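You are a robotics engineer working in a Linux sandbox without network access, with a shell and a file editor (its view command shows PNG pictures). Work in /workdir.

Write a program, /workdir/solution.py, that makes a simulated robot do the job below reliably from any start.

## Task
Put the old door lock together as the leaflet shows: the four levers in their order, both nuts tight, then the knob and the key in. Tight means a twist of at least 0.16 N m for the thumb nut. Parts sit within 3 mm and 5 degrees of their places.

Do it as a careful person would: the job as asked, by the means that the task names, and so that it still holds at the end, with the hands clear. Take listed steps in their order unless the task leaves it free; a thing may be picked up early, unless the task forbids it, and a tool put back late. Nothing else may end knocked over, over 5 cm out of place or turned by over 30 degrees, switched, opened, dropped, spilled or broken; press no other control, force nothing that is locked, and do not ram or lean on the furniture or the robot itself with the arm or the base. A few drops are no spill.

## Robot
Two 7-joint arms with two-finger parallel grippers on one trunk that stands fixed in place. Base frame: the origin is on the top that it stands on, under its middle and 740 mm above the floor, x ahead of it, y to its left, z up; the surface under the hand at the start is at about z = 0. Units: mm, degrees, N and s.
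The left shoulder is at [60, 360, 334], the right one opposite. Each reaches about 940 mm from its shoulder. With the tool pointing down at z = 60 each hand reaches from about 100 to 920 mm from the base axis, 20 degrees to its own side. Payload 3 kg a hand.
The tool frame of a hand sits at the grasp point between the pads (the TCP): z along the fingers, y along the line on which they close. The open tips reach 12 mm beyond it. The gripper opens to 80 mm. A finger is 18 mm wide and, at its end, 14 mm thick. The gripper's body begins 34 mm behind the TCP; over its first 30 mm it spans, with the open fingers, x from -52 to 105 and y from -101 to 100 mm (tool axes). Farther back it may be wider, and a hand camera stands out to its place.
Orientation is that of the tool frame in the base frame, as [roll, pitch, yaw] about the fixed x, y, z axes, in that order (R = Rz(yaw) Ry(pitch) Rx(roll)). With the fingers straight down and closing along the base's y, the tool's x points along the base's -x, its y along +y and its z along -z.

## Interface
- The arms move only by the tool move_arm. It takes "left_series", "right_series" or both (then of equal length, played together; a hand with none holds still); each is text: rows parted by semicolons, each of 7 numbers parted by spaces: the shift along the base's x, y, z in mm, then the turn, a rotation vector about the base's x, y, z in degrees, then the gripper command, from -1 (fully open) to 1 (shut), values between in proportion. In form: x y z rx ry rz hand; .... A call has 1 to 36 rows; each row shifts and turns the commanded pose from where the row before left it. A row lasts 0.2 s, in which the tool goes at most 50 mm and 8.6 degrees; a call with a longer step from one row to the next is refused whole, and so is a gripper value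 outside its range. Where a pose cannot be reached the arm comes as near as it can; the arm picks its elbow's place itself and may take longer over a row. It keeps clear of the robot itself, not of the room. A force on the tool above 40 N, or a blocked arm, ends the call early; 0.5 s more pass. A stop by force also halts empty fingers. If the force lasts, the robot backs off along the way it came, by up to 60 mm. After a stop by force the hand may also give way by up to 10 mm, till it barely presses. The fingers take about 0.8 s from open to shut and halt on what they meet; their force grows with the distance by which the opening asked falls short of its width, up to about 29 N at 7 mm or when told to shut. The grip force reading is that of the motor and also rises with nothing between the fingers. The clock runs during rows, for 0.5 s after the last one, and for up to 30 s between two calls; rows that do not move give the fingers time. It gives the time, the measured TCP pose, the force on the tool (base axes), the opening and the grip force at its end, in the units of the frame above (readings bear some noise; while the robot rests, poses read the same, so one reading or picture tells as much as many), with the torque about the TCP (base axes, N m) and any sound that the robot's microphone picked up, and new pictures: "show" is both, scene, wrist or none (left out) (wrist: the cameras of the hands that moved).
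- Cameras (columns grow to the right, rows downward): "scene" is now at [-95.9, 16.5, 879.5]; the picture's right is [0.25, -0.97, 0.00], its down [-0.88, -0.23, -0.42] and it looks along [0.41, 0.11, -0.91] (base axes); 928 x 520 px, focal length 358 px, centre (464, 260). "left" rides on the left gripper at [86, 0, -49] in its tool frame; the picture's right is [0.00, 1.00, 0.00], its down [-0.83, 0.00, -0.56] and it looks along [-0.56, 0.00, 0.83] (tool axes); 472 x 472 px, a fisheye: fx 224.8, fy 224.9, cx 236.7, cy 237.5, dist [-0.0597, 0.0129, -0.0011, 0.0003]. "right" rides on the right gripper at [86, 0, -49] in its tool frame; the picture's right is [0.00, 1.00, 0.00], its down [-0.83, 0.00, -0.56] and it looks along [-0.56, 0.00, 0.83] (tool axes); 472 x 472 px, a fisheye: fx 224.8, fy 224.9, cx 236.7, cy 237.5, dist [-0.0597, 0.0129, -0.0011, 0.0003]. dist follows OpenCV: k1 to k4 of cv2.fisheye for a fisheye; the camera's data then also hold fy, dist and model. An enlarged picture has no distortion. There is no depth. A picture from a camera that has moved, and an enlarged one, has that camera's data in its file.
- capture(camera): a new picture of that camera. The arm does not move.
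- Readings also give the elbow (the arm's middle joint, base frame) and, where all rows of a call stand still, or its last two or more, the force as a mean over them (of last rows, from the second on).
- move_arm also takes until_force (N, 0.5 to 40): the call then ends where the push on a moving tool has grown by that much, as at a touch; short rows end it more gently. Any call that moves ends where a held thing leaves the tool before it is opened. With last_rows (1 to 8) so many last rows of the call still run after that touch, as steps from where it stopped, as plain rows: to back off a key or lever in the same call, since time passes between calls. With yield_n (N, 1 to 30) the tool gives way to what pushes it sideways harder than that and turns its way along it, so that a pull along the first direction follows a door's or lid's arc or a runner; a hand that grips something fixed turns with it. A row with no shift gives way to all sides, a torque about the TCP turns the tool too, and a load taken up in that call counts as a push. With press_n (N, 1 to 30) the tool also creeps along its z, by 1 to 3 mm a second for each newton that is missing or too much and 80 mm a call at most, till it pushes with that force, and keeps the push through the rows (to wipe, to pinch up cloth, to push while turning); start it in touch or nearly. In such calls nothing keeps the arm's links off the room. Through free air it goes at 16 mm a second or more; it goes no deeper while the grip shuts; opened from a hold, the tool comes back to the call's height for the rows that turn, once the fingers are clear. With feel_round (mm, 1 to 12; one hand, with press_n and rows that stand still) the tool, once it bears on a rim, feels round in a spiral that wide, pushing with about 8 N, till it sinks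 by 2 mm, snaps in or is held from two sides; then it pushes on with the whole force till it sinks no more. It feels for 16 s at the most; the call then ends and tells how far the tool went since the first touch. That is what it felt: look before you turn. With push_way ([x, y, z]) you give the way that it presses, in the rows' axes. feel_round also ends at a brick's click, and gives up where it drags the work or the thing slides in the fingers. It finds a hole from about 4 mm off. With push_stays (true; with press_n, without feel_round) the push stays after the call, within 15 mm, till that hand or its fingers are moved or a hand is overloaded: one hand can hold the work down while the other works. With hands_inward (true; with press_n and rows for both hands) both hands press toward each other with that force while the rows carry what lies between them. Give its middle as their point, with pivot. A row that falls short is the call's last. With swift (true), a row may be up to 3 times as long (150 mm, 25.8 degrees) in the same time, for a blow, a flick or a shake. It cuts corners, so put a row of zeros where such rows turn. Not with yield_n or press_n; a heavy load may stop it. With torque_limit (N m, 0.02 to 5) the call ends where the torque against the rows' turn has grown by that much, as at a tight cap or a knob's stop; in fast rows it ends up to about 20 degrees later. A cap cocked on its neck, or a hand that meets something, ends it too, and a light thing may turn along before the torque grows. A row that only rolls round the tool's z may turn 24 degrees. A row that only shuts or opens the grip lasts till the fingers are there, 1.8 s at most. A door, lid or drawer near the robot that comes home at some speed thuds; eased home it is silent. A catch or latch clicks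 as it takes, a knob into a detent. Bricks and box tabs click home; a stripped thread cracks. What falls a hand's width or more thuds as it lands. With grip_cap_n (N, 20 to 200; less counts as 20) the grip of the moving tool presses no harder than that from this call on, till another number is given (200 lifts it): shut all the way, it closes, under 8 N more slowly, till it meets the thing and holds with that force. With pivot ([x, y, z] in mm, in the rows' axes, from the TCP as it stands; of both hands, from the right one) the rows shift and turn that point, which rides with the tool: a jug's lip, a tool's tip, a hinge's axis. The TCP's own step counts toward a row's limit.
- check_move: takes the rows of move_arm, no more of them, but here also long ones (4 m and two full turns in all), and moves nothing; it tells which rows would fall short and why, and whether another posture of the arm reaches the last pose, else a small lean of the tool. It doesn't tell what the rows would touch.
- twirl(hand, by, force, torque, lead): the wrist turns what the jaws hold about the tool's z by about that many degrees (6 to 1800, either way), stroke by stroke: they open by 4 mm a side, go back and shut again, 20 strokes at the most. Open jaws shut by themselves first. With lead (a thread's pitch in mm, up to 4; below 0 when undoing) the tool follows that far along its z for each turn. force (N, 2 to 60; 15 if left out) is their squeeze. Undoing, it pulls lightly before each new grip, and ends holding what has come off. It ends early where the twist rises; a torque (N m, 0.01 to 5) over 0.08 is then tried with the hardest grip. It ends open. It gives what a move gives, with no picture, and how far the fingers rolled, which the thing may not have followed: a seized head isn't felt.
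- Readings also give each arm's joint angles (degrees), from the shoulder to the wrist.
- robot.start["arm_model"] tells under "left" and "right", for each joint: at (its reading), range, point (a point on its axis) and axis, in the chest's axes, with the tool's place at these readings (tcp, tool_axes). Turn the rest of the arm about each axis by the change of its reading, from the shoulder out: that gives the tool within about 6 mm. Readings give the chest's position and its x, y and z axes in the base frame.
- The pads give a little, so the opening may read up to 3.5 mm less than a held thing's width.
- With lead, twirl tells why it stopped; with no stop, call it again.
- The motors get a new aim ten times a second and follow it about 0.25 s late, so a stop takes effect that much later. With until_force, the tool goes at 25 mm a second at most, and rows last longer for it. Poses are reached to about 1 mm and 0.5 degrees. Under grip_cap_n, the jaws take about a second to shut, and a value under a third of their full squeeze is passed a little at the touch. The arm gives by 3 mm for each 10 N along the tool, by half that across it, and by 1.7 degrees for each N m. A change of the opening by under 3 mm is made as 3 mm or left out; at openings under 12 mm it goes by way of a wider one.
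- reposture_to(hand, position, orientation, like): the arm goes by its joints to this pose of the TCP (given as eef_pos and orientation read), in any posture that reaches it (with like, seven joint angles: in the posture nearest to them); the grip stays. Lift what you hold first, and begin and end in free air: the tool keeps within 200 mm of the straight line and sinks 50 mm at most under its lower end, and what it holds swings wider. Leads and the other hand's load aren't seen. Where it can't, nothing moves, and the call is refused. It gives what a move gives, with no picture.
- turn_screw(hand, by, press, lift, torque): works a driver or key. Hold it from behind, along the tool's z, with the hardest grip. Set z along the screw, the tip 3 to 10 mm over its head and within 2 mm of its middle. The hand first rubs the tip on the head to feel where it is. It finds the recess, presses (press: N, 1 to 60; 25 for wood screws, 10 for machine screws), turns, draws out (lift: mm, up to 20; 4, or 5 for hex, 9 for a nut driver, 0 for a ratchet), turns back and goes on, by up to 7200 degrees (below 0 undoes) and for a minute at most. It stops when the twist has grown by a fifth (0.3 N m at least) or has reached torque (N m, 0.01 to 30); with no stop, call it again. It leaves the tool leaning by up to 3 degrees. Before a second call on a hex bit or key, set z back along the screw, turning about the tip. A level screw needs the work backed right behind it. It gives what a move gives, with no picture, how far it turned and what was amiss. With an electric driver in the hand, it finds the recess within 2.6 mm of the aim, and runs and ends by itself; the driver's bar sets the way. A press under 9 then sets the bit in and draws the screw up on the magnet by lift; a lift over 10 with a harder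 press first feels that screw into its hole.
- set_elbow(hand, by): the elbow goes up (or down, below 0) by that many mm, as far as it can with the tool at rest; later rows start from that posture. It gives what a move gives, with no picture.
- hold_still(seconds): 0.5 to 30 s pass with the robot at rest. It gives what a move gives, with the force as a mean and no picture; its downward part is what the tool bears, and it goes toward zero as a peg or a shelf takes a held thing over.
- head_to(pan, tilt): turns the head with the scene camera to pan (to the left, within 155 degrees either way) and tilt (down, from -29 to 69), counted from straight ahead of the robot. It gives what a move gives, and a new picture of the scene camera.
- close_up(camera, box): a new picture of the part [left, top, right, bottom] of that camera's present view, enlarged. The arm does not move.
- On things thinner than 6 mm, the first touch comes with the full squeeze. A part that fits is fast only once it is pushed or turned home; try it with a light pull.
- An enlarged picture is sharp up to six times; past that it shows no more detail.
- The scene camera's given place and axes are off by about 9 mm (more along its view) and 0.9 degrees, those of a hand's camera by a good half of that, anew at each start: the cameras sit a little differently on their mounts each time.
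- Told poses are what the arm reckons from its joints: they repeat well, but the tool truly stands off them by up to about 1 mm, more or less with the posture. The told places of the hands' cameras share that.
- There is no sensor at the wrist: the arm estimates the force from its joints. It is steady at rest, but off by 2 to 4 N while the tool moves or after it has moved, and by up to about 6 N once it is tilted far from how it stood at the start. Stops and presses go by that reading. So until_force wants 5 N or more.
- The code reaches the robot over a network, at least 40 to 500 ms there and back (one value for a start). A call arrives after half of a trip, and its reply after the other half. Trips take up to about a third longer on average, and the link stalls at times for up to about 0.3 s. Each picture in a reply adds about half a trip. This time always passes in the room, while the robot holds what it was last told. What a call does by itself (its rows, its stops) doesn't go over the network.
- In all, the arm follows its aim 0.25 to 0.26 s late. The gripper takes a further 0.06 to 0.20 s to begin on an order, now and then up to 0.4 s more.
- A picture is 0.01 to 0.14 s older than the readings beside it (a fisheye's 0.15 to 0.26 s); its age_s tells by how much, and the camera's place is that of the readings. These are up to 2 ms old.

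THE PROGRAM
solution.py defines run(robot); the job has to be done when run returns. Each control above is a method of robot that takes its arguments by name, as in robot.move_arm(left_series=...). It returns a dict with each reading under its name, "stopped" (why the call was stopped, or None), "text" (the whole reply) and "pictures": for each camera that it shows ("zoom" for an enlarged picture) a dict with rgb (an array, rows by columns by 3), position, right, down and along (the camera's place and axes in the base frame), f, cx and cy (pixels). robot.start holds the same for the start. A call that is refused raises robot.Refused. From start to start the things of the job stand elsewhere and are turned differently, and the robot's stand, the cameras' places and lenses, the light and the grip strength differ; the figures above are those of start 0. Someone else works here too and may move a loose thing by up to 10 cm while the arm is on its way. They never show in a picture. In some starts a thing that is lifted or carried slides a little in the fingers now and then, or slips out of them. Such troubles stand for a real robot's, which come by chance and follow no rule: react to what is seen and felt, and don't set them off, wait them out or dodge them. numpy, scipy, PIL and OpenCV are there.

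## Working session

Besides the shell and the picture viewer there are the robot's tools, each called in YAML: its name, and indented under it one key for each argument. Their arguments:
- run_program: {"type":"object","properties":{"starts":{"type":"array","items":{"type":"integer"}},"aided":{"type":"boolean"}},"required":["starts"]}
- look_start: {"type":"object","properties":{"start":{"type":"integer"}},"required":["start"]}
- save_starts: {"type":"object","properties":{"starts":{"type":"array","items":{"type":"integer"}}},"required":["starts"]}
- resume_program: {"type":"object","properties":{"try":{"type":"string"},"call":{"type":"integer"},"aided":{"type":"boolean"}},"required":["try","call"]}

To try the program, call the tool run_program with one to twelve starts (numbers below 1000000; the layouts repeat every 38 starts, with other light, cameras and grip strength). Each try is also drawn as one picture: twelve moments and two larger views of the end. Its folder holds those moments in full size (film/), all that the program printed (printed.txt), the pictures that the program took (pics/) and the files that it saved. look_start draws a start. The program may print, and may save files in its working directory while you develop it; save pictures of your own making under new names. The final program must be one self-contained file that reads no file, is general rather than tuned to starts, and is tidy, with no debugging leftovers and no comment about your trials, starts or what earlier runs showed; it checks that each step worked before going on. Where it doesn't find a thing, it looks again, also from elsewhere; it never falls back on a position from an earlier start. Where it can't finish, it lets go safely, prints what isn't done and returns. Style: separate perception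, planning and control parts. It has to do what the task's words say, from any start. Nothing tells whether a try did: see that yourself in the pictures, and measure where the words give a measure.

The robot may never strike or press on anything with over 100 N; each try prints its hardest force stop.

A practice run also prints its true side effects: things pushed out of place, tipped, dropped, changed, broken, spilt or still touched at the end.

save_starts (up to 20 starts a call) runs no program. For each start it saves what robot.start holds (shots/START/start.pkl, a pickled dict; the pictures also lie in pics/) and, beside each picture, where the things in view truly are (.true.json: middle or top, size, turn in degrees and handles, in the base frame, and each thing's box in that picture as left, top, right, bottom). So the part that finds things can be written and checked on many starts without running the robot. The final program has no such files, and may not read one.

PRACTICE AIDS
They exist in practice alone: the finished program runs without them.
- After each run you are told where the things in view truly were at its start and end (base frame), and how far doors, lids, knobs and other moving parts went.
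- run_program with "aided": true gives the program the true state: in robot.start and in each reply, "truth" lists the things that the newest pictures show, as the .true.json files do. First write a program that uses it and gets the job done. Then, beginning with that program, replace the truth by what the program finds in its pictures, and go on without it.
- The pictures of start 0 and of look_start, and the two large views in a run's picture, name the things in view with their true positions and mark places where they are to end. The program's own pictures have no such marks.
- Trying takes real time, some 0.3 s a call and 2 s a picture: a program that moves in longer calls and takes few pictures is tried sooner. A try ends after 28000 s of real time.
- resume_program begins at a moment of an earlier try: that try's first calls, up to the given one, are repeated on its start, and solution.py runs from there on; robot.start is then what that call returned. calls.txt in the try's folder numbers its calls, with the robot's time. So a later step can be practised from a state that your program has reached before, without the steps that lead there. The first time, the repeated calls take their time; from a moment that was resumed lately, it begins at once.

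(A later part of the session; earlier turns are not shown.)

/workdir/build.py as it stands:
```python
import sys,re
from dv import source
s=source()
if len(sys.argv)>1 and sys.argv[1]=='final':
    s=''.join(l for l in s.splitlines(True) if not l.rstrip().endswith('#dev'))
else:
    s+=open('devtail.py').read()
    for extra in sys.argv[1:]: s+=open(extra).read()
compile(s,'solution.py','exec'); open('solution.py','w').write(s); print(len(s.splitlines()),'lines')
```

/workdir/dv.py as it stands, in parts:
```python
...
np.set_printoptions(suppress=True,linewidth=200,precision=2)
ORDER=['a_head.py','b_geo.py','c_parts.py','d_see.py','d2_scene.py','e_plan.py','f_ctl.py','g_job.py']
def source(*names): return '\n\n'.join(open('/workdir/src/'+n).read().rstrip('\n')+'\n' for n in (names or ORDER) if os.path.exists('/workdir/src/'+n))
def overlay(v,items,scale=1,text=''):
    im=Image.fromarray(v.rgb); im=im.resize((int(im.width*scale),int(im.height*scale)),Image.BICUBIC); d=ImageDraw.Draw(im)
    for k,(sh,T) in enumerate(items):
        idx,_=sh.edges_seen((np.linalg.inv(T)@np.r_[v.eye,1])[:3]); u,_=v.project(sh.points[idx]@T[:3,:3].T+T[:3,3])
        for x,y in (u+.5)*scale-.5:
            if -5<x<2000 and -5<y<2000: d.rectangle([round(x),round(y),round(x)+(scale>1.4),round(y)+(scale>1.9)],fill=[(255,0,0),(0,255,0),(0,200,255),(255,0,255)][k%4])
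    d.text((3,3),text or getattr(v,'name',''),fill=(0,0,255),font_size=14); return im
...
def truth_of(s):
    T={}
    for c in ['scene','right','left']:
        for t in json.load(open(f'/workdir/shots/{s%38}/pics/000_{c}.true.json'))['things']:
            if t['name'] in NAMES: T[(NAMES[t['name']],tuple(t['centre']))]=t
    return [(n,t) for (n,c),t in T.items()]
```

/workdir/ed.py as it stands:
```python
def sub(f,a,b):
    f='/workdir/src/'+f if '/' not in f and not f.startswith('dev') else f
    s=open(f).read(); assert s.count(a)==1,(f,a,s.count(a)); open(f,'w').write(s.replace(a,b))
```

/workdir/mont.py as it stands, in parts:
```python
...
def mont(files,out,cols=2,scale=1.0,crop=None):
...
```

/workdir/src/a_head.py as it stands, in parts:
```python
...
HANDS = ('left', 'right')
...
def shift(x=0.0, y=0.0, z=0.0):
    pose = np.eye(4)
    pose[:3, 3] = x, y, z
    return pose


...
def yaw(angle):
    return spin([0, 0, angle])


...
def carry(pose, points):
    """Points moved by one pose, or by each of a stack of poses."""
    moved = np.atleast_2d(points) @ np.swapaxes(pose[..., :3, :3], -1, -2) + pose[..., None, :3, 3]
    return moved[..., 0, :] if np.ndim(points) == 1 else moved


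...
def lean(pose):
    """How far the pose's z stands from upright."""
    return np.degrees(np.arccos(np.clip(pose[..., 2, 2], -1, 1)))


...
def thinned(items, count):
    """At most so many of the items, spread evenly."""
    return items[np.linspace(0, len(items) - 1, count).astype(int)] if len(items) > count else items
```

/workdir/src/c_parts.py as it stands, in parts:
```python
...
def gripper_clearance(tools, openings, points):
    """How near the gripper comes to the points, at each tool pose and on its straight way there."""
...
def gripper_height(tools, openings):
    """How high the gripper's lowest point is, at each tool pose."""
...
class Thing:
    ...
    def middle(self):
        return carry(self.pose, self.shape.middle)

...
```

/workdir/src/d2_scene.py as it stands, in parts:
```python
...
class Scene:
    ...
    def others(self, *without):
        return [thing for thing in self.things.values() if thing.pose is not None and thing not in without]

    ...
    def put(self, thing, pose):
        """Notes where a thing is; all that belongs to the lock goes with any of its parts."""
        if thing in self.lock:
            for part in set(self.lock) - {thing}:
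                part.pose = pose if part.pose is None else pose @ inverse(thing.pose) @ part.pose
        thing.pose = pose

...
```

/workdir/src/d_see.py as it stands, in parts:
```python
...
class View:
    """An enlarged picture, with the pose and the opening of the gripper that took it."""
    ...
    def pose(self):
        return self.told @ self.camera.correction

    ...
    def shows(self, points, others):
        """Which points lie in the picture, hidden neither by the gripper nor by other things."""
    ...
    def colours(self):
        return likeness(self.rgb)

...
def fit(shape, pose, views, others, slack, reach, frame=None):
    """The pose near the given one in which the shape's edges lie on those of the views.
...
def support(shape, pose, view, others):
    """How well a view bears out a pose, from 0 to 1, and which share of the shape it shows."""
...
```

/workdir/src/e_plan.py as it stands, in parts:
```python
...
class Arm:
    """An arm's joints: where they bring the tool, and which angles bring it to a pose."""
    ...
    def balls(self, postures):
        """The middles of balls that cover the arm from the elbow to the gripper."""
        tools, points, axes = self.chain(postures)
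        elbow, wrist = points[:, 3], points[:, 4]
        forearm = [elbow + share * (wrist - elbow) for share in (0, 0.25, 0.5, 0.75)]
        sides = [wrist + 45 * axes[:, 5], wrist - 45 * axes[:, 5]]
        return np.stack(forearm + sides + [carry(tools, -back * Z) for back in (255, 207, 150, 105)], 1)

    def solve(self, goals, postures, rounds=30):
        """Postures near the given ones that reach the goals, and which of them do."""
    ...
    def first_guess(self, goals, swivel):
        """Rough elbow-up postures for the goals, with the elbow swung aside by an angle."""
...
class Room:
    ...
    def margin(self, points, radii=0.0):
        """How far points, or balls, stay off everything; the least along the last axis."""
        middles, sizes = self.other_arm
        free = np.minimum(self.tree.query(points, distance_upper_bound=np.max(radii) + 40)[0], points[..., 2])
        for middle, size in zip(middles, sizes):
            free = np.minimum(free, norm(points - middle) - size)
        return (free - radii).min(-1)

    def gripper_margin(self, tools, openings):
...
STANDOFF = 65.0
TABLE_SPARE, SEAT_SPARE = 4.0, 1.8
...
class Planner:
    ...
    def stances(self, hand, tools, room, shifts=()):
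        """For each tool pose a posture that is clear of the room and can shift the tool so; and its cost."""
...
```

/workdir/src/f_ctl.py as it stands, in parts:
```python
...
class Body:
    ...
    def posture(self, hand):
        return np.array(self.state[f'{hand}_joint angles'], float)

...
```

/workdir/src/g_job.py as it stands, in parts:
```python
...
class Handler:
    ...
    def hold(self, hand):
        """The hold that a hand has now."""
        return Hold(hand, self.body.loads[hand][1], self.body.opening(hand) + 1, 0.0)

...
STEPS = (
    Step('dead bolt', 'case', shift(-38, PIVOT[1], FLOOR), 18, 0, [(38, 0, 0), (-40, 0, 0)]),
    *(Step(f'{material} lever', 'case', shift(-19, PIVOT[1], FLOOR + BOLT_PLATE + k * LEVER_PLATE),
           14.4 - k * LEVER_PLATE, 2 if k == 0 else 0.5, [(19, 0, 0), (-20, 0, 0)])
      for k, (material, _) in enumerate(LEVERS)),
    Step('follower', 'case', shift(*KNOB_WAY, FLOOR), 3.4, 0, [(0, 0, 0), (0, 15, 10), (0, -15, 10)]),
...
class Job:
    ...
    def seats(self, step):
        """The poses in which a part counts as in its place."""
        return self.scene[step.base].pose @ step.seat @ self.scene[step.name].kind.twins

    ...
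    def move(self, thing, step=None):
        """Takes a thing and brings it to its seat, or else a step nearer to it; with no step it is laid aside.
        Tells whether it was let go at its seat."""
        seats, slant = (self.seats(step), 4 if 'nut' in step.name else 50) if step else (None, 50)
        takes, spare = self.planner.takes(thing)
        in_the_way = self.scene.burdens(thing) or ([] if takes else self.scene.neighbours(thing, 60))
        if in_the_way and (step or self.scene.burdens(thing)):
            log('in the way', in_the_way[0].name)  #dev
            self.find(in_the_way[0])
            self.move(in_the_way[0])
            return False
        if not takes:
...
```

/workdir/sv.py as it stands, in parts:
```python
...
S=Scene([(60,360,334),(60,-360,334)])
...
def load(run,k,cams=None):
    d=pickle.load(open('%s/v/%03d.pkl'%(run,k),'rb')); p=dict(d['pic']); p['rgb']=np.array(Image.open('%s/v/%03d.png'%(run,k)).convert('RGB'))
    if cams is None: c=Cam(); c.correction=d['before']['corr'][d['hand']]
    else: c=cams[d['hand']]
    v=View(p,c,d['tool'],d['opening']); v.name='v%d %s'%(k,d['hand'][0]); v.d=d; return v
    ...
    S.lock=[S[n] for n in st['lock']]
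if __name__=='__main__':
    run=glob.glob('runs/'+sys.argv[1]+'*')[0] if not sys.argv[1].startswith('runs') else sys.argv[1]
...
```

```bash
cd /workdir; cat runs/016_start0/log.txt | cut -c1-260 | tail -32
```

```text
[114 v52 308s] candidate key 0.54 <383.8 -167.0 3.7 | -0.2 -0.3 -89.0>
[119 v54 320s] refine key 0.40 <384.1 -168.1 6.8 | 0.0 -1.1 -90.5> [0.4  0.37 0.35 0.15 0.14 0.13]
[119 v54 320s] candidate key 0.54 <383.8 -167.0 3.7 | 0.2 0.3 91.0>
[119 v54 336s] candidate key 0.33 <237.1 503.8 21.5 | 0.0 -1.5 -121.0>
[119 v54 336s] candidate key 0.32 <240.5 511.5 6.4 | 0.1 0.7 -118.8>
[119 v54 336s] candidate key 0.30 <238.6 507.6 13.5 | 0.2 0.1 57.9>
[119 v54 353s] candidate key 0.34 <748.7 -444.7 26.4 | 93.6 -3.9 165.5>
[119 v54 353s] candidate key 0.34 <-2.1 -449.8 9.2 | 92.2 4.6 90.8>
[119 v54 353s] candidate key 0.32 <248.8 538.4 6.1 | -90.0 2.3 147.6>
[119 v54 353s] ===== explored
[119 v54 353s] ===== dead bolt
[119 v54 353s] sits? dead bolt [ 190.22  254.57  -14.91   -0.41    0.02 -111.13]
[119 v54 353s] TROUBLE there is no way to grip the dead bolt
[119 v54 353s] sits? dead bolt [ 190.22  254.57  -14.91   -0.41    0.02 -111.13]
[119 v54 353s] TROUBLE there is no way to grip the dead bolt
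[119 v54 353s] sits? dead bolt [ 190.22  254.57  -14.91   -0.41    0.02 -111.13]
[119 v54 353s] TROUBLE there is no way to grip the dead bolt
[119 v54 353s] sits? dead bolt [ 190.22  254.57  -14.91   -0.41    0.02 -111.13]
[119 v54 353s] TROUBLE there is no way to grip the dead bolt
[119 v54 353s] sits? dead bolt [ 190.22  254.57  -14.91   -0.41    0.02 -111.13]
[119 v54 354s] TROUBLE there is no way to grip the dead bolt
[119 v54 354s] sits? dead bolt [ 190.22  254.57  -14.91   -0.41    0.02 -111.13]
[119 v54 354s] TROUBLE there is no way to grip the dead bolt
[119 v54 354s] sits? dead bolt [ 190.22  254.57  -14.91   -0.41    0.02 -111.13]
[119 v54 354s] TROUBLE there is no way to grip the dead bolt
[119 v54 354s] sits? dead bolt [ 190.22  254.57  -14.91   -0.41    0.02 -111.13]
[119 v54 354s] TROUBLE there is no way to grip the dead bolt
[119 v54 354s] sits? dead bolt [ 190.22  254.57  -14.91   -0.41    0.02 -111.13]
[119 v54 354s] TROUBLE there is no way to grip the dead bolt
[119 v54 354s] sits? dead bolt [ 190.22  254.57  -14.91   -0.41    0.02 -111.13]
[119 v54 354s] TROUBLE there is no way to grip the dead bolt
[121 v54 370s] ===== end
```

```bash
cd /workdir; cat runs/016_start0/log.txt | cut -c1-260 | sed -n 8,34p; cat > off.py <<'E'
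# offline job from a saved state: from off import *; job=offline('016',119)
from dv import *
exec(compile(source(),'sol','exec'))
def _f(a):
    if isinstance(a, np.ndarray) and a.shape == (4, 4):
        e = Rotation.from_matrix(a[:3, :3]).as_euler('xyz', degrees=True)
        return '<%.1f %.1f %.1f | %.1f %.1f %.1f>' % (*a[:3, 3], *e)
    if isinstance(a, (float, np.floating)): return '%.2f' % a
    return str(a)
def log(*a): print(*map(_f,a))
def mark(*a): pass
def watch(*a): pass
def rundir(run): return glob.glob('runs/'+run+'*')[0] if not run.startswith('runs') else run
def apply(job,st):
    b,s=job.body,job.scene
    b.state={**b.state,**st['state']}
    for n,p in st['poses'].items():
        if n in s.things: s[n].pose=p; s[n].inspected=st['inspected'][n]
    for h,c in st['corr'].items(): b.cameras[h].correction=c
    s.lock=[s[n] for n in st['lock']]; s.table=st['table']
    b.loads={h:(s[n],g) for h,(n,g) in st['loads'].items()}; b.commands=st['commands']; b.gaps=st['gaps']
    job.to_do=[t for t in STEPS if t.name in st['to_do']]
def offline(run,call=None,view=None):
    run=rundir(run)
    class R: start=pickle.load(open(run+'/start.pkl','rb'))
    job=Job(R); job.dir=run
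    if call is not None: apply(job,pickle.load(open(sorted(glob.glob(run+'/state_%03d_*'%call))[0],'rb')))
    if view is not None: apply(job,pickle.load(open('%s/v/%03d.pkl'%(run,view),'rb'))['before'])
    return job
def view(job,k):
    d=pickle.load(open('%s/v/%03d.pkl'%(job.dir,k),'rb')); p=dict(d['pic']); p['rgb']=np.array(Image.open('%s/v/%03d.png'%(job.dir,k)).convert('RGB'))
    v=View(p,job.body.cameras[d['hand']],d['tool'],d['opening']); v.name='v%d %s'%(k,d['hand'][0]); v.d=d; return v
E
cat > t1.py <<'E'
from off import *
job=offline('016',119); P=job.planner; S=job.scene
t=S['dead bolt']; log(t.pose, len(t.kind.grips))
offers=P.offers(t); mine=[o for o in offers if o.hand=='left']
tools=t.pose@np.array([o.grip for o in mine]); op=np.array([o.width+8 for o in mine]); sl=180-lean(tools)
ok=(sl<62)&(gripper_height(tools,op)>0.3); print(ok.sum())
room=P.room('left',t); m=room.gripper_margin(tools[ok],op[ok]); print(m)
po,c=P.stances('left',tools[ok],room); print(c)
po,c=P.stances('left',tools[ok],room,(STANDOFF*Z,)); print(c)
E
OPENBLAS_NUM_THREADS=1 python3 t1.py;  OPENBLAS_NUM_THREADS=1 python3 sv.py 016 46-53 4 0.8
```

```text
[60 v32 119s] candidate knob 0.75 <223.7 -356.0 1.2 | 1.0 1.6 36.1>
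[66 v34 133s] refine knob 0.68 <222.9 -354.8 0.2 | 1.8 0.4 62.6> [0.68 0.68 0.68 0.68 0.68 0.67]
[66 v34 136s] candidate dead bolt 0.80 <516.8 390.9 0.8 | -0.9 -0.3 158.8>
[72 v36 148s] refine dead bolt 0.82 <517.3 391.4 1.0 | 0.3 -0.3 158.6> [0.82 0.82 0.82 0.77 0.76 0.76]
[72 v36 150s] candidate latch 0.72 <250.1 543.2 -2.2 | -4.8 -1.4 -116.1>
[78 v38 162s] refine latch 0.73 <251.4 542.6 -0.6 | -1.4 0.0 -116.2> [0.73 0.73 0.72 0.68 0.67 0.67]
[78 v38 166s] candidate brass lever 0.83 <335.1 478.3 15.4 | 0.2 0.0 9.1>
[82 v40 174s] refine brass lever 0.96 <335.7 477.9 14.6 | -0.7 -0.2 9.2> [0.96 0.93 0.93 0.93 0.93 0.74]
[82 v40 187s] candidate steel lever 0.85 <351.6 379.8 15.8 | -0.3 -0.0 9.3>
[88 v42 205s] refine steel lever 0.82 <351.9 379.5 14.6 | -1.8 0.6 8.7> [0.82 0.82 0.82 0.82 0.81 0.77]
[88 v42 207s] candidate copper lever 0.82 <327.1 527.6 15.4 | -0.1 0.2 9.2>
[92 v44 216s] refine copper lever 0.94 <327.5 527.0 14.3 | -1.6 0.4 8.9> [0.94 0.9  0.9  0.9  0.9  0.75]
[92 v44 229s] candidate black lever 0.75 <343.1 429.2 15.0 | 0.6 0.1 9.3>
[98 v46 247s] refine black lever 0.77 <343.7 428.7 14.8 | -1.1 -0.1 9.1> [0.77 0.75 0.75 0.74 0.69 0.69]
[98 v46 260s] candidate board 0.68 <347.9 404.4 0.4 | -0.3 -0.1 99.3>
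[98 v46 262s] candidate follower 0.57 <221.0 392.4 0.8 | -1.0 1.7 25.1>
[103 v48 278s] refine follower 0.67 <220.8 391.9 -1.3 | -2.0 3.4 25.8> [0.67 0.66 0.52 0.5  0.42 0.4 ]
[103 v48 280s] candidate first nut 0.69 <452.1 -239.1 -0.1 | -4.3 -4.1 11.6>
[108 v50 290s] refine first nut 0.73 <451.1 -237.2 0.3 | 0.4 -1.4 -2.1> [0.73 0.73 0.71 0.31 0.3  0.26]
[108 v50 291s] candidate second nut 0.62 <542.4 -187.6 -1.6 | -2.8 -8.0 0.6>
[114 v52 300s] refine second nut 0.75 <537.8 -186.4 -0.2 | -0.8 2.2 -2.8> [0.75 0.75 0.74 0.3  0.28 0.27]
[114 v52 306s] candidate key block 0.80 <383.7 -118.6 -1.2 | 0.3 -0.1 -89.4>
[114 v52 308s] candidate key 0.54 <383.8 -167.0 3.7 | -0.2 -0.3 -89.0>
[119 v54 320s] refine key 0.40 <384.1 -168.1 6.8 | 0.0 -1.1 -90.5> [0.4  0.37 0.35 0.15 0.14 0.13]
[119 v54 320s] candidate key 0.54 <383.8 -167.0 3.7 | 0.2 0.3 91.0>
[119 v54 336s] candidate key 0.33 <237.1 503.8 21.5 | 0.0 -1.5 -121.0>
[119 v54 336s] candidate key 0.32 <240.5 511.5 6.4 | 0.1 0.7 -118.8>
<517.3 391.4 1.0 | 0.3 -0.3 158.6> 193
38
[ -7.8   -7.8  -26.07 -26.07 -13.89 -15.91  -5.72 -33.98 -33.89 -26.07 -26.07 -33.98 -33.89 -33.74 -13.89 -15.91 -33.73 -31.71 -21.91 -33.83 -33.73 -33.83 -33.64 -31.71 -33.87 -33.87 -25.21 -26.32
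 -17.25 -33.88 -33.97 -33.87 -33.87 -33.88 -33.97 -33.5  -25.21 -26.32]
[2.65 2.46  inf  inf 3.25 3.34 3.56  inf  inf  inf  inf  inf  inf  inf 3.13 3.21  inf  inf 4.53  inf  inf  inf  inf  inf  inf  inf  inf  inf 4.29  inf  inf  inf  inf  inf  inf  inf  inf  inf]
[2.65 2.46  inf  inf 3.25 3.34 3.56  inf  inf  inf  inf  inf  inf  inf 3.13 3.21  inf  inf 4.53  inf  inf  inf  inf  inf  inf  inf  inf  inf 4.29  inf  inf  inf  inf  inf  inf  inf  inf  inf]
```

View /tmp/a.png

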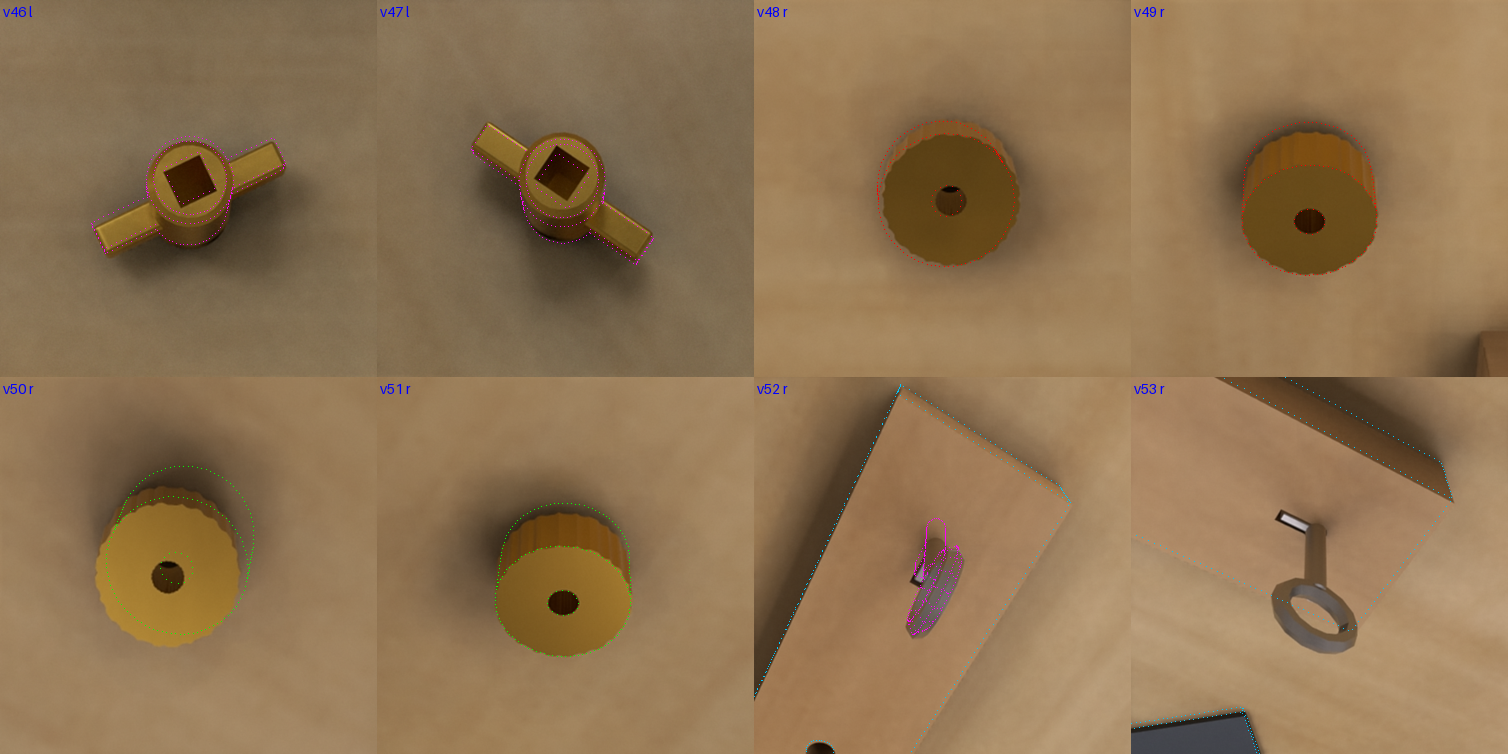

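```bash
cd /workdir; cat > t2.py <<'E'
# planner over the true layouts
from off import *
import sys
job=offline('016',119); P=job.planner; S=job.scene; B=job.body
for h in HANDS:
    B.state[h+'_joint angles']=list(P.parks[h][1])
def layout(s):
    for t in S.things.values():
        if t.name!='robot': t.pose=None
    S.lock=[S['case'],S['jig']]; nuts=['first nut','second nut']; odd={}
    for n,t in truth_of(s):
        c=np.array(t['centre'],float); a=t.get('turn_deg',t.get('turn',0))
        if n=='nut':
            if not nuts: continue
            n=nuts.pop(0)
        th=S[n]
        p=shift(*c)@yaw(a)@shift(*-th.shape.middle)
        if n=='case': p[2,3]=12; p[:2,3]=c[:2]; S.put(th,p); continue
        if n=='leaflet': p=shift(*c[:2])@yaw(a)
        elif abs(p[2,3]-th.kind.height)<2 : p[2,3]=th.kind.height
        elif n=='key' and abs(p[2,3]-5)<2: p[2,3]=5
        else: odd[n]=round(p[2,3])
        th.pose=p
    low=S['case'].pose[:2,3]; S.table=(low[0]-410,low[0]+430,low[1]-650,low[1]+650)
    return odd
if __name__=='__main__':
  for s in map(int,sys.argv[1:]):
    odd=layout(s); out=[]; t0=time.time()
    for step in STEPS:
        th=S[step.name]
        if th.pose is None: out.append(step.name+':missing'); th.pose=job.seats(step)[0]; S.lock.append(th); continue
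        takes,spare=P.takes(th)
        if not takes: r='NOGRIP'+str(th.pose[:2,3].round())
        else:
            try:
                plan=P.plan(th,takes,job.seats(step),4 if 'nut' in step.name else 50)
                r='' if plan.where=='seat' and plan.hold.cost<8 else '%s%.0f'%(plan.where,plan.hold.cost)
            except Trouble as e: r='NOPLAN'
        if r: out.append(step.name+':'+r)
        th.pose=job.seats(step)[0]; S.lock.append(th)
    print(s,odd,' | '.join(out),'%.0fs'%(time.time()-t0),flush=True)
E
python3 -c "
import json;print(json.load(open('shots/0/pics/000_scene.true.json'))['things'][0])"; OPENBLAS_NUM_THREADS=1 python3 t2.py 0 1
```

```text
{'name': 'dead bolt', 'centre': [518.0, 392.0, 8.0], 'size': [100.0, 26.0, 16.0], 'yaw': 159.0, 'tilt': 0, 'foot_top_z': [0.0, 17.0], 'box': [380, 164, 408, 192]}
0 {} dead bolt:table1 | brass lever:NOPLAN | steel lever:table2 | copper lever:table5 | black lever:NOPLAN | follower:NOGRIP[223. 393.] | latch:table5 | cover:table0 | first nut:table0 | second nut:table0 | knob:table4 | key:seat12 16s
1 {'dead bolt': 5} dead bolt:table7 | steel lever:NOPLAN | black lever:hand1 | latch:table1 | second nut:NOGRIP[370.  53.] 18s
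```

```bash
cd /workdir; sed -i "s/a=t.get('turn_deg',t.get('turn',0))/a=t['yaw']/; s/else: odd\[n\]=round(p\[2,3\])/else: odd[n]=(round(p[2,3]),t['tilt'])/" t2.py; export OPENBLAS_NUM_THREADS=1; (python3 t2.py $(seq 0 18) > /tmp/p1.txt 2>&1 &  python3 t2.py $(seq 19 37) > /tmp/p2.txt 2>&1; wait); cat /tmp/p1.txt /tmp/p2.txt
```

```text
0 {} dead bolt:NOGRIP[518. 392.] | brass lever:NOPLAN | latch:table5 13s
1 {'dead bolt': (5, 5)} dead bolt:seat14 | brass lever:table2 | steel lever:seat8 12s
2 {'latch': (11, 10)} brass lever:NOPLAN | latch:NOPLAN | cover:NOGRIP[  78. -182.] 15s
3 {'dead bolt': (17, 8), 'latch': (8, 90)} brass lever:table1 | cover:NOGRIP[ 127. -533.] | second nut:table2 15s
4 {'dead bolt': (12, 12), 'latch': (5, 4)} cover:seat8 | second nut:NOGRIP[ 116. -257.] 8s
5 {'latch': (18, 0), 'knob': (-16, 70)} brass lever:NOGRIP[268. 452.] | steel lever:seat9 | copper lever:seat10 | black lever:NOGRIP[253. 404.] | latch:table9 | first nut:NOGRIP[  37. -224.] 9s
6 {'dead bolt': (14, 15), 'latch': (6, 5)} brass lever:NOPLAN | copper lever:seat10 | black lever:seat10 | latch:NOGRIP[161. 518.] | first nut:table3 14s
7 {'latch': (15, 0)} second nut:missing 8s
8 {'dead bolt': (8, 0)} latch:seat9 | cover:missing 8s
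9 {'dead bolt': (13, 15), 'latch': (8, 0)} brass lever:table1 | second nut:NOGRIP[  41. -477.] | key:seat10 10s
10 {} latch:table5 | second nut:table4 13s
11 {'dead bolt': (15, 16)} brass lever:table1 | cover:NOGRIP[ 168. -526.] 11s
12 {'dead bolt': (12, 10)} brass lever:NOPLAN 13s
13 {'dead bolt': (6, 7), 'latch': (18, 0)} brass lever:table3 | second nut:missing 8s
14 {'dead bolt': (8, 0), 'latch': (5, 6)} dead bolt:seat10 | second nut:table5 12s
15 {'dead bolt': (15, 0), 'latch': (8, 8)} brass lever:NOPLAN | copper lever:seat11 | latch:seat9 | second nut:table4 12s
16 {'latch': (5, 5)} second nut:missing 8s
17 {'dead bolt': (18, 0), 'latch': (8, 90)} copper lever:missing 9s
18 {'dead bolt': (18, 0), 'latch': (3, 29)} latch:table1 | second nut:table8 14s
19 {} brass lever:NOPLAN 12s
20 {'latch': (9, 9)} latch:table7 11s
21 {'latch': (18, 0)} brass lever:NOGRIP[386. 260.] 11s
22 {'latch': (11, 11)}  11s
23 {'dead bolt': (5, 5)}  9s
24 {'dead bolt': (18, 0)} brass lever:NOPLAN | copper lever:seat9 | first nut:table6 11s
25 {'dead bolt': (16, 16), 'latch': (12, 11)} cover:missing 10s
26 {'dead bolt': (3, 4)} first nut:NOGRIP[ 462. -380.] 10s
27 {'dead bolt': (18, 21), 'latch': (5, 4)}  9s
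28 {} copper lever:seat8 | latch:NOGRIP[429. -36.] | cover:NOGRIP[ 209. -364.] | second nut:table2 12s
29 {'latch': (16, 6)}  9s
30 {'latch': (13, 24)} dead bolt:NOGRIP[254. 458.] | brass lever:NOPLAN 11s
31 {'dead bolt': (15, 10), 'latch': (11, 9)} dead bolt:seat12 | brass lever:table2 | cover:NOGRIP[ 85. 142.] | first nut:table2 | second nut:table2 19s
32 {} follower:NOGRIP[542. 207.] | latch:table1 | second nut:table3 15s
33 {'latch': (8, 93)} black lever:NOGRIP[335. 233.] | latch:table1 | cover:NOGRIP[ 151. -497.] 9s
34 {'dead bolt': (7, 8)} copper lever:seat8 | latch:table0 11s
35 {'latch': (9, 165)} steel lever:NOPLAN | black lever:NOGRIP[339. 310.] | second nut:table8 14s
36 {'dead bolt': (8, 10), 'latch': (11, 11)}  10s
37 {'latch': (9, 9)} brass lever:table4 11s
```

```bash
cd /workdir; cat > t3.py <<'E'
from t2 import *
def diag(s,name,where='take'):
    layout(s)
    for step in STEPS:
        if step.name==name: break
        th=S[step.name]; th.pose=job.seats(step)[0]; S.lock.append(th)
    th=S[name]; print('--',s,name,where,_f2(th.pose),'leaflet',_f2(S['leaflet'].pose),'case',_f2(S['case'].pose))
    for pose in ([th.pose] if where=='take' else job.seats(step)):
      for hand in HANDS:
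        mine=[o for o in P.offers(th) if o.hand==hand]; sp=SEAT_SPARE
        tools=pose@np.array([o.grip for o in mine]); op=np.array([o.width+2*sp for o in mine]); sl=180-lean(tools)
        ok=(sl<62)&(gripper_height(tools,op)>0.3); room=P.room(hand,th)
        tools=tools[ok]; op=op[ok]; m=room.gripper_margin(tools,op)
        block={}
        for o in S.others(th):
            mo=gripper_clearance(tools,op,carry(o.pose,thinned(o.shape.cloud,3000)))
            if (mo<0.4).any(): block[o.name]=int((mo<0.4).sum())
        t2=tools[m>0.4]; arm=P.arms[hand]; reach=np.zeros(len(t2),bool); mar=np.full(len(t2),-99.)
        for sw in (0,40,-40,80,-80):
            if len(t2):
                q,r=arm.solve(t2,arm.first_guess(t2,sw)); reach|=r; mar=np.maximum(mar,np.where(r,room.margin(arm.balls(q),Arm.BALL_RADII),-99))
        n3=np.isfinite(P.stances(hand,t2,room,(STANDOFF*Z,-STANDOFF*t2[:,:3,2]))[1]).sum() if len(t2) else 0
        print(hand,'low ok',ok.sum(),'best margin %.1f'%m.max(initial=-99),block,'clear',len(t2),'reach',reach.sum(),'arm margin %.0f'%mar.max(initial=-99),'final',n3)
from off import _f as _f2
if __name__=='__main__':
  for a in sys.argv[1:]:
    a=a.split(':'); diag(int(a[0]),*a[1:])
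E
export OPENBLAS_NUM_THREADS=1; python3 t3.py 2:cover 3:cover 11:cover 28:cover 31:cover 33:cover "4:second nut" "5:first nut" "9:second nut" "26:first nut" 6:latch 28:latch "30:dead bolt" 32:follower "21:brass lever" "33:black lever" "35:black lever" "0:brass lever" "0:brass lever:seat" "35:steel lever:seat" "35:steel lever" 2:latch 2:latch:seat | cut -c1-200
```

```text
-- 2 cover take <78.0 -182.0 0.0 | 0.0 0.0 -172.0> leaflet <614.0 82.0 0.0 | 0.0 0.0 -99.0> case <350.0 50.0 12.0 | 0.0 0.0 -90.0>
left low ok 14 best margin 28.5 {'robot': 14} clear 9 reach 9 arm margin 3 final 0
right low ok 14 best margin 28.5 {'robot': 14} clear 9 reach 2 arm margin 2 final 0
-- 3 cover take <127.0 -533.0 0.0 | 0.0 0.0 79.0> leaflet <636.0 -193.0 0.0 | 0.0 0.0 -90.0> case <350.0 -200.0 12.0 | 0.0 0.0 -90.0>
left low ok 14 best margin 15.7 {'robot': 9} clear 9 reach 0 arm margin -99 final 0
right low ok 14 best margin 15.7 {'robot': 9} clear 9 reach 5 arm margin 9 final 0
-- 11 cover take <168.0 -526.0 0.0 | 0.0 0.0 -174.0> leaflet <631.0 -240.0 0.0 | 0.0 0.0 -89.0> case <350.0 -200.0 12.0 | 0.0 0.0 -90.0>
left low ok 14 best margin 50.0 {'robot': 7} clear 11 reach 0 arm margin -99 final 0
right low ok 14 best margin 50.0 {'robot': 7} clear 11 reach 9 arm margin 21 final 0
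-- 28 cover take <209.0 -364.0 0.0 | 0.0 0.0 -173.0> leaflet <595.0 -59.0 0.0 | 0.0 0.0 -94.0> case <300.0 -100.0 12.0 | 0.0 0.0 -90.0>
left low ok 14 best margin -22.0 {'robot': 14} clear 0 reach 0 arm margin -99 final 0
right low ok 14 best margin -22.0 {'robot': 14} clear 0 reach 0 arm margin -99 final 0
-- 31 cover take <85.0 142.0 0.0 | 0.0 0.0 -6.0> leaflet <611.0 328.0 0.0 | 0.0 0.0 -96.0> case <350.0 200.0 12.0 | 0.0 0.0 -90.0>
left low ok 14 best margin 30.9 {'robot': 12} clear 10 reach 4 arm margin 13 final 0
right low ok 14 best margin 30.9 {'robot': 12} clear 10 reach 9 arm margin 11 final 0
-- 33 cover take <151.0 -497.0 0.0 | 0.0 0.0 11.0> leaflet <550.0 -195.0 0.0 | 0.0 0.0 -90.0> case <350.0 -100.0 12.0 | 0.0 0.0 -90.0>
left low ok 14 best margin 27.4 {'robot': 11} clear 5 reach 0 arm margin -99 final 0
right low ok 14 best margin 27.4 {'robot': 11} clear 5 reach 3 arm margin -1 final 0
-- 4 second nut take <116.0 -257.0 0.0 | 0.0 0.0 -90.0> leaflet <616.0 -70.0 0.0 | 0.0 0.0 -94.0> case <350.0 -150.0 12.0 | 0.0 0.0 -90.0>
left low ok 48 best margin -2.2 {'robot': 48} clear 0 reach 0 arm margin -99 final 0
right low ok 48 best margin -2.2 {'robot': 48} clear 0 reach 0 arm margin -99 final 0
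-- 5 first nut take <37.0 -224.0 0.0 | 0.0 0.0 3.0> leaflet <544.0 -54.0 0.0 | 0.0 0.0 -79.0> case <300.0 50.0 12.0 | 0.0 0.0 -90.0>
left low ok 48 best margin 10.6 {'robot': 47} clear 2 reach 2 arm margin -9 final 0
right low ok 48 best margin 10.6 {'robot': 47} clear 2 reach 0 arm margin -99 final 0
-- 9 second nut take <41.0 -477.0 0.0 | 0.0 0.0 -109.0> leaflet <543.0 -18.0 0.0 | 0.0 0.0 -90.0> case <250.0 -100.0 12.0 | 0.0 0.0 -90.0>
left low ok 48 best margin -5.3 {'robot': 48} clear 0 reach 0 arm margin -99 final 0
right low ok 48 best margin -5.3 {'robot': 48} clear 0 reach 0 arm margin -99 final 0
-- 26 first nut take <462.0 -380.0 0.0 | 0.0 0.0 155.0> leaflet <602.0 43.0 0.0 | 0.0 0.0 -92.0> case <350.0 -50.0 12.0 | 0.0 0.0 -90.0>
left low ok 48 best margin -0.9 {'knob': 38, 'key block': 9, 'key': 29} clear 0 reach 0 arm margin -99 final 0
right low ok 48 best margin -0.9 {'knob': 38, 'key block': 9, 'key': 29} clear 0 reach 0 arm margin -99 final 0
-- 6 latch take <161.3 518.4 6.1 | 0.0 0.0 113.0> leaflet <580.0 137.0 0.0 | 0.0 0.0 -92.0> case <350.0 50.0 12.0 | 0.0 0.0 -90.0>
left low ok 90 best margin 45.6 {'robot': 61, 'board': 12} clear 46 reach 26 arm margin 29 final 0
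right low ok 90 best margin 45.6 {'robot': 61, 'board': 12} clear 46 reach 0 arm margin -99 final 0
-- 28 latch take <429.0 -35.9 0.0 | 0.0 0.0 -88.0> leaflet <595.0 -59.0 0.0 | 0.0 0.0 -94.0> case <300.0 -100.0 12.0 | 0.0 0.0 -90.0>
left low ok 84 best margin -6.2 {'leaflet': 84, 'case': 13} clear 0 reach 0 arm margin -99 final 0
right low ok 84 best margin -6.2 {'leaflet': 84, 'case': 13} clear 0 reach 0 arm margin -99 final 0
-- 30 dead bolt take <254.0 458.0 0.0 | 0.0 0.0 93.0> leaflet <644.0 -62.0 0.0 | 0.0 0.0 -85.0> case <350.0 0.0 12.0 | 0.0 0.0 -90.0>
left low ok 30 best margin -1.6 {'robot': 19, 'board': 30} clear 0 reach 0 arm margin -99 final 0
right low ok 30 best margin -1.6 {'robot': 19, 'board': 30} clear 0 reach 0 arm margin -99 final 0
-- 32 follower take <542.0 207.0 0.0 | 0.0 0.0 -47.0> leaflet <602.0 -53.0 0.0 | 0.0 0.0 -86.0> case <350.0 -50.0 12.0 | 0.0 0.0 -90.0>
left low ok 48 best margin -2.7 {'robot': 1, 'leaflet': 48} clear 0 reach 0 arm margin -99 final 0
right low ok 48 best margin -2.7 {'robot': 1, 'leaflet': 48} clear 0 reach 0 arm margin -99 final 0
-- 21 brass lever take <386.0 260.0 15.0 | 0.0 0.0 7.0> leaflet <617.0 -23.0 0.0 | 0.0 0.0 -85.0> case <350.0 -100.0 12.0 | 0.0 0.0 -90.0>
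left low ok 120 best margin -3.3 {'robot': 24, 'leaflet': 12, 'latch': 118, 'board': 41} clear 0 reach 0 arm margin -99 final 0
right low ok 120 best margin -3.3 {'robot': 24, 'leaflet': 12, 'latch': 118, 'board': 41} clear 0 reach 0 arm margin -99 final 0
-- 33 black lever take <335.0 233.0 15.0 | 0.0 0.0 -3.0> leaflet <550.0 -195.0 0.0 | 0.0 0.0 -90.0> case <350.0 -100.0 12.0 | 0.0 0.0 -90.0>
left low ok 120 best margin -0.1 {'robot': 30, 'latch': 120, 'board': 46} clear 0 reach 0 arm margin -99 final 0
right low ok 120 best margin -0.1 {'robot': 30, 'latch': 120, 'board': 46} clear 0 reach 0 arm margin -99 final 0
-- 35 black lever take <339.0 310.0 15.0 | 0.0 0.0 -6.0> leaflet <605.0 -96.0 0.0 | 0.0 0.0 -91.0> case <350.0 0.0 12.0 | 0.0 0.0 -90.0>
left low ok 120 best margin -1.1 {'robot': 36, 'latch': 119, 'board': 41} clear 0 reach 0 arm margin -99 final 0
right low ok 120 best margin -1.1 {'robot': 36, 'latch': 119, 'board': 41} clear 0 reach 0 arm margin -99 final 0
-- 0 brass lever take <336.0 479.0 15.0 | 0.0 0.0 9.0> leaflet <585.0 114.0 0.0 | 0.0 0.0 -93.0> case <350.0 100.0 12.0 | 0.0 0.0 -90.0>
left low ok 120 best margin 7.0 {'robot': 36, 'board': 39} clear 81 reach 53 arm margin 54 final 33
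right low ok 120 best margin 7.0 {'robot': 36, 'board': 39} clear 81 reach 0 arm margin -99 final 0
-- 0 brass lever seat <336.0 479.0 15.0 | 0.0 0.0 9.0> leaflet <585.0 114.0 0.0 | 0.0 0.0 -93.0> case <350.0 100.0 12.0 | 0.0 0.0 -90.0>
left low ok 144 best margin 0.5 {'case': 123, 'jig': 38, 'dead bolt': 132} clear 2 reach 2 arm margin 45 final 1
right low ok 144 best margin 0.5 {'case': 123, 'jig': 38, 'dead bolt': 132} clear 2 reach 2 arm margin 45 final 2
left low ok 144 best margin 0.5 {'case': 123, 'jig': 38, 'dead bolt': 132} clear 2 reach 2 arm margin 45 final 1
right low ok 144 best margin 0.5 {'case': 123, 'jig': 38, 'dead bolt': 132} clear 2 reach 2 arm margin 45 final 2
-- 35 steel lever seat <335.0 259.0 15.0 | 0.0 0.0 -6.0> leaflet <605.0 -96.0 0.0 | 0.0 0.0 -91.0> case <350.0 0.0 12.0 | 0.0 0.0 -90.0>
left low ok 144 best margin 0.5 {'case': 106, 'jig': 36, 'dead bolt': 52, 'board': 4} clear 26 reach 26 arm margin 48 final 25
right low ok 144 best margin 0.5 {'case': 106, 'jig': 36, 'dead bolt': 52, 'board': 4} clear 26 reach 26 arm margin 48 final 26
left low ok 144 best margin 0.5 {'case': 106, 'jig': 36, 'dead bolt': 52, 'board': 4} clear 26 reach 26 arm margin 48 final 25
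right low ok 144 best margin 0.5 {'case': 106, 'jig': 36, 'dead bolt': 52, 'board': 4} clear 26 reach 26 arm margin 48 final 26
-- 35 steel lever take <335.0 259.0 15.0 | 0.0 0.0 -6.0> leaflet <605.0 -96.0 0.0 | 0.0 0.0 -91.0> case <350.0 0.0 12.0 | 0.0 0.0 -90.0>
left low ok 120 best margin 2.3 {'robot': 36, 'latch': 102, 'board': 42} clear 7 reach 5 arm margin 48 final 3
right low ok 120 best margin 2.3 {'robot': 36, 'latch': 102, 'board': 42} clear 7 reach 7 arm margin 57 final 5
-- 2 latch take <217.3 481.2 11.1 | 0.0 0.0 -56.0> leaflet <614.0 82.0 0.0 | 0.0 0.0 -99.0> case <350.0 50.0 12.0 | 0.0 0.0 -90.0>
left low ok 92 best margin 26.8 {'robot': 57, 'board': 16} clear 72 reach 52 arm margin 36 final 2
right low ok 92 best margin 26.8 {'robot': 57, 'board': 16} clear 72 reach 4 arm margin 4 final 0
-- 2 latch seat <217.3 481.2 11.1 | 0.0 0.0 -56.0> leaflet <614.0 82.0 0.0 | 0.0 0.0 -99.0> case <350.0 50.0 12.0 | 0.0 0.0 -90.0>
left low ok 103 best margin 0.6 {'case': 89, 'jig': 7, 'board': 6, 'follower': 26} clear 14 reach 14 arm margin 46 final 14
right low ok 103 best margin 0.6 {'case': 89, 'jig': 7, 'board': 6, 'follower': 26} clear 14 reach 14 arm margin 46 final 14
```

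```bash
cd /workdir; python3 - <<'E'
from ed import sub
sub('g_job.py',"seats, slant = (self.seats(step), 4 if 'nut' in step.name else 50) if step else (None, 50)","seats = shift(z=step.drop) @ self.seats(step) if step else None\n        slant = 4 if 'nut' in thing.name else 50")
E
sed -i 's/plan=P.plan(th,takes,job.seats(step),/plan=P.plan(th,takes,shift(z=step.drop)@job.seats(step),/' t2.py; python3 build.py
cat > t4.py <<'E'
from off import *
job=offline('016',119); S=job.scene
vs=[view(job,k) for k in (52,53)]; key=S['key']; key.pose=shift(384.1,-168.1,6.8)@yaw(-90.5)
ims=[]
p=fit(key.shape,key.pose,vs,S.others(key),(3,3,3,3,3,5),2.0); log(p,[support(key.shape,p,v,S.others(key)) for v in vs])
for v in vs:
    ims+=[overlay(v,[(key.shape,p)],1.6),Image.fromarray(v.colours['mirror']).convert('RGB').resize((750,750))]
mont(ims,'/tmp/a.png',2,1)
n=S['second nut']; vs=[view(job,k) for k in (50,51)]
for v in vs:
    log(v.eye,support(n.shape,n.pose,v,S.others(n)),[o.name for o in S.others(n) if not v.shows(n.middle[None],[o]).all()])
E
OPENBLAS_NUM_THREADS=1 python3 t4.py
```

```text
2092 lines
<384.1 -167.2 6.9 | 0.0 0.6 -89.7> [(np.float64(0.39259044901502016), np.float64(1.0)), (np.float64(0.381087941733564), np.float64(0.7333333333333333))]
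[ 595.82 -156.29  215.63] (np.float64(0.8179779017712686), np.float64(1.0)) []
[ 602.42 -294.29  188.01] (np.float64(0.6810075171026946), np.float64(1.0)) []
```

View /tmp/a.png

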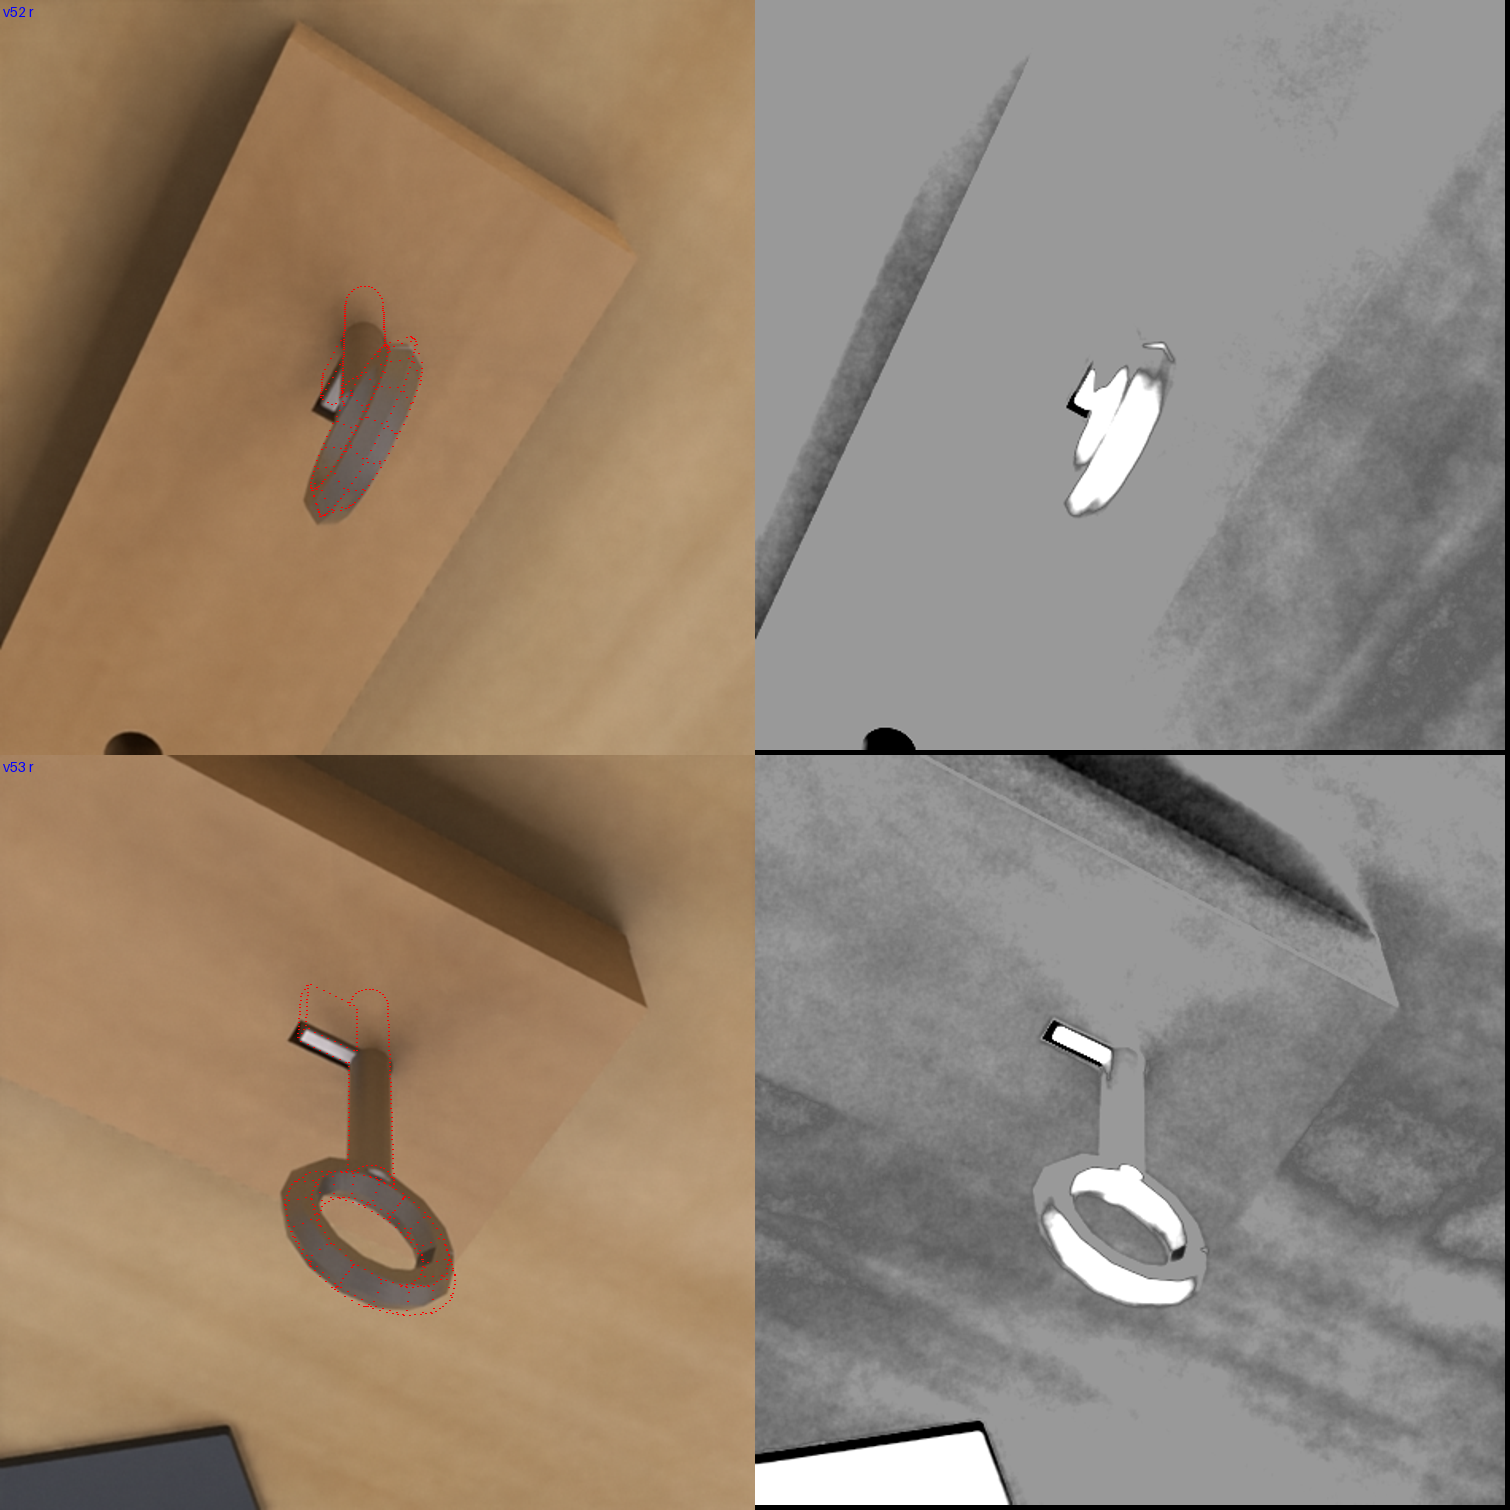

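run_program:
  starts: [19]
  aided: true

```text
start 19: the program ran to its end; ended at 584 s after 275 calls; force stops 0; side effects: none; picture: runs/017_start19/film.png
truly, at the start (base frame, mm): dead bolt middle [499.0, 318.0, 8.0], turned -164.0 degrees; brass lock lever middle [316.0, 447.0, 16.0], turned -17.0 degrees; steel lock lever middle [286.0, 352.0, 16.0], turned -17.0 degrees; copper lock lever middle [331.0, 495.0, 16.0], turned -17.0 degrees; black lock lever middle [301.0, 399.0, 16.0], turned -17.0 degrees; latch bolt middle [172.0, 2.0, 6.0], turned 137.0 degrees; brass follower middle [255.0, 15.0, 11.0], turned 19.0 degrees; lock cover middle [136.0, -113.0, 9.0], turned -73.0 degrees; white door knob middle [440.0, -149.0, 33.0], turned -43.0 degrees; iron door key middle [418.0, -289.0, 43.0], turned -82.0 degrees; thumb nut middle [303.0, -164.0, 8.0], turned 20.0 degrees; thumb nut middle [275.0, -253.0, 8.0], turned 50.0 degrees; leaflet middle [620.0, -22.0, 133.0], turned -100.0 degrees; lock case middle [350.0, 50.0, 30.0], turned -90.0 degrees; knob block middle [411.0, -241.0, 13.0], turned -82.0 degrees; lock parts board middle [296.0, 375.0, 8.0], turned -107.0 degrees
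truly, at the end (base frame, mm): dead bolt middle [328.0, 88.0, 24.0], turned -90.0 degrees; brass lock lever middle [328.0, 69.0, 20.0], turned -90.0 degrees; steel lock lever middle [341.0, 75.0, 26.0], turned -88.0 degrees; copper lock lever middle [331.0, 495.0, 16.0], turned -17.0 degrees; black lock lever middle [301.0, 399.0, 16.0], turned -17.0 degrees; latch bolt middle [172.0, 2.0, 6.0], turned 137.0 degrees; brass follower middle [255.0, 15.0, 11.0], turned 19.0 degrees; lock cover middle [136.0, -113.0, 9.0], turned -73.0 degrees; white door knob middle [440.0, -149.0, 33.0], turned -43.0 degrees; iron door key middle [418.0, -289.0, 43.0], turned -82.0 degrees; thumb nut middle [303.0, -164.0, 8.0], turned 20.0 degrees; thumb nut middle [275.0, -253.0, 8.0], turned 50.0 degrees
Stopped, because the steel lever does not come to its place (there is no way to grip the steel lever). Not done: steel lever, copper lever, black lever, follower, latch, cover, first nut, second nut, knob, key.
```

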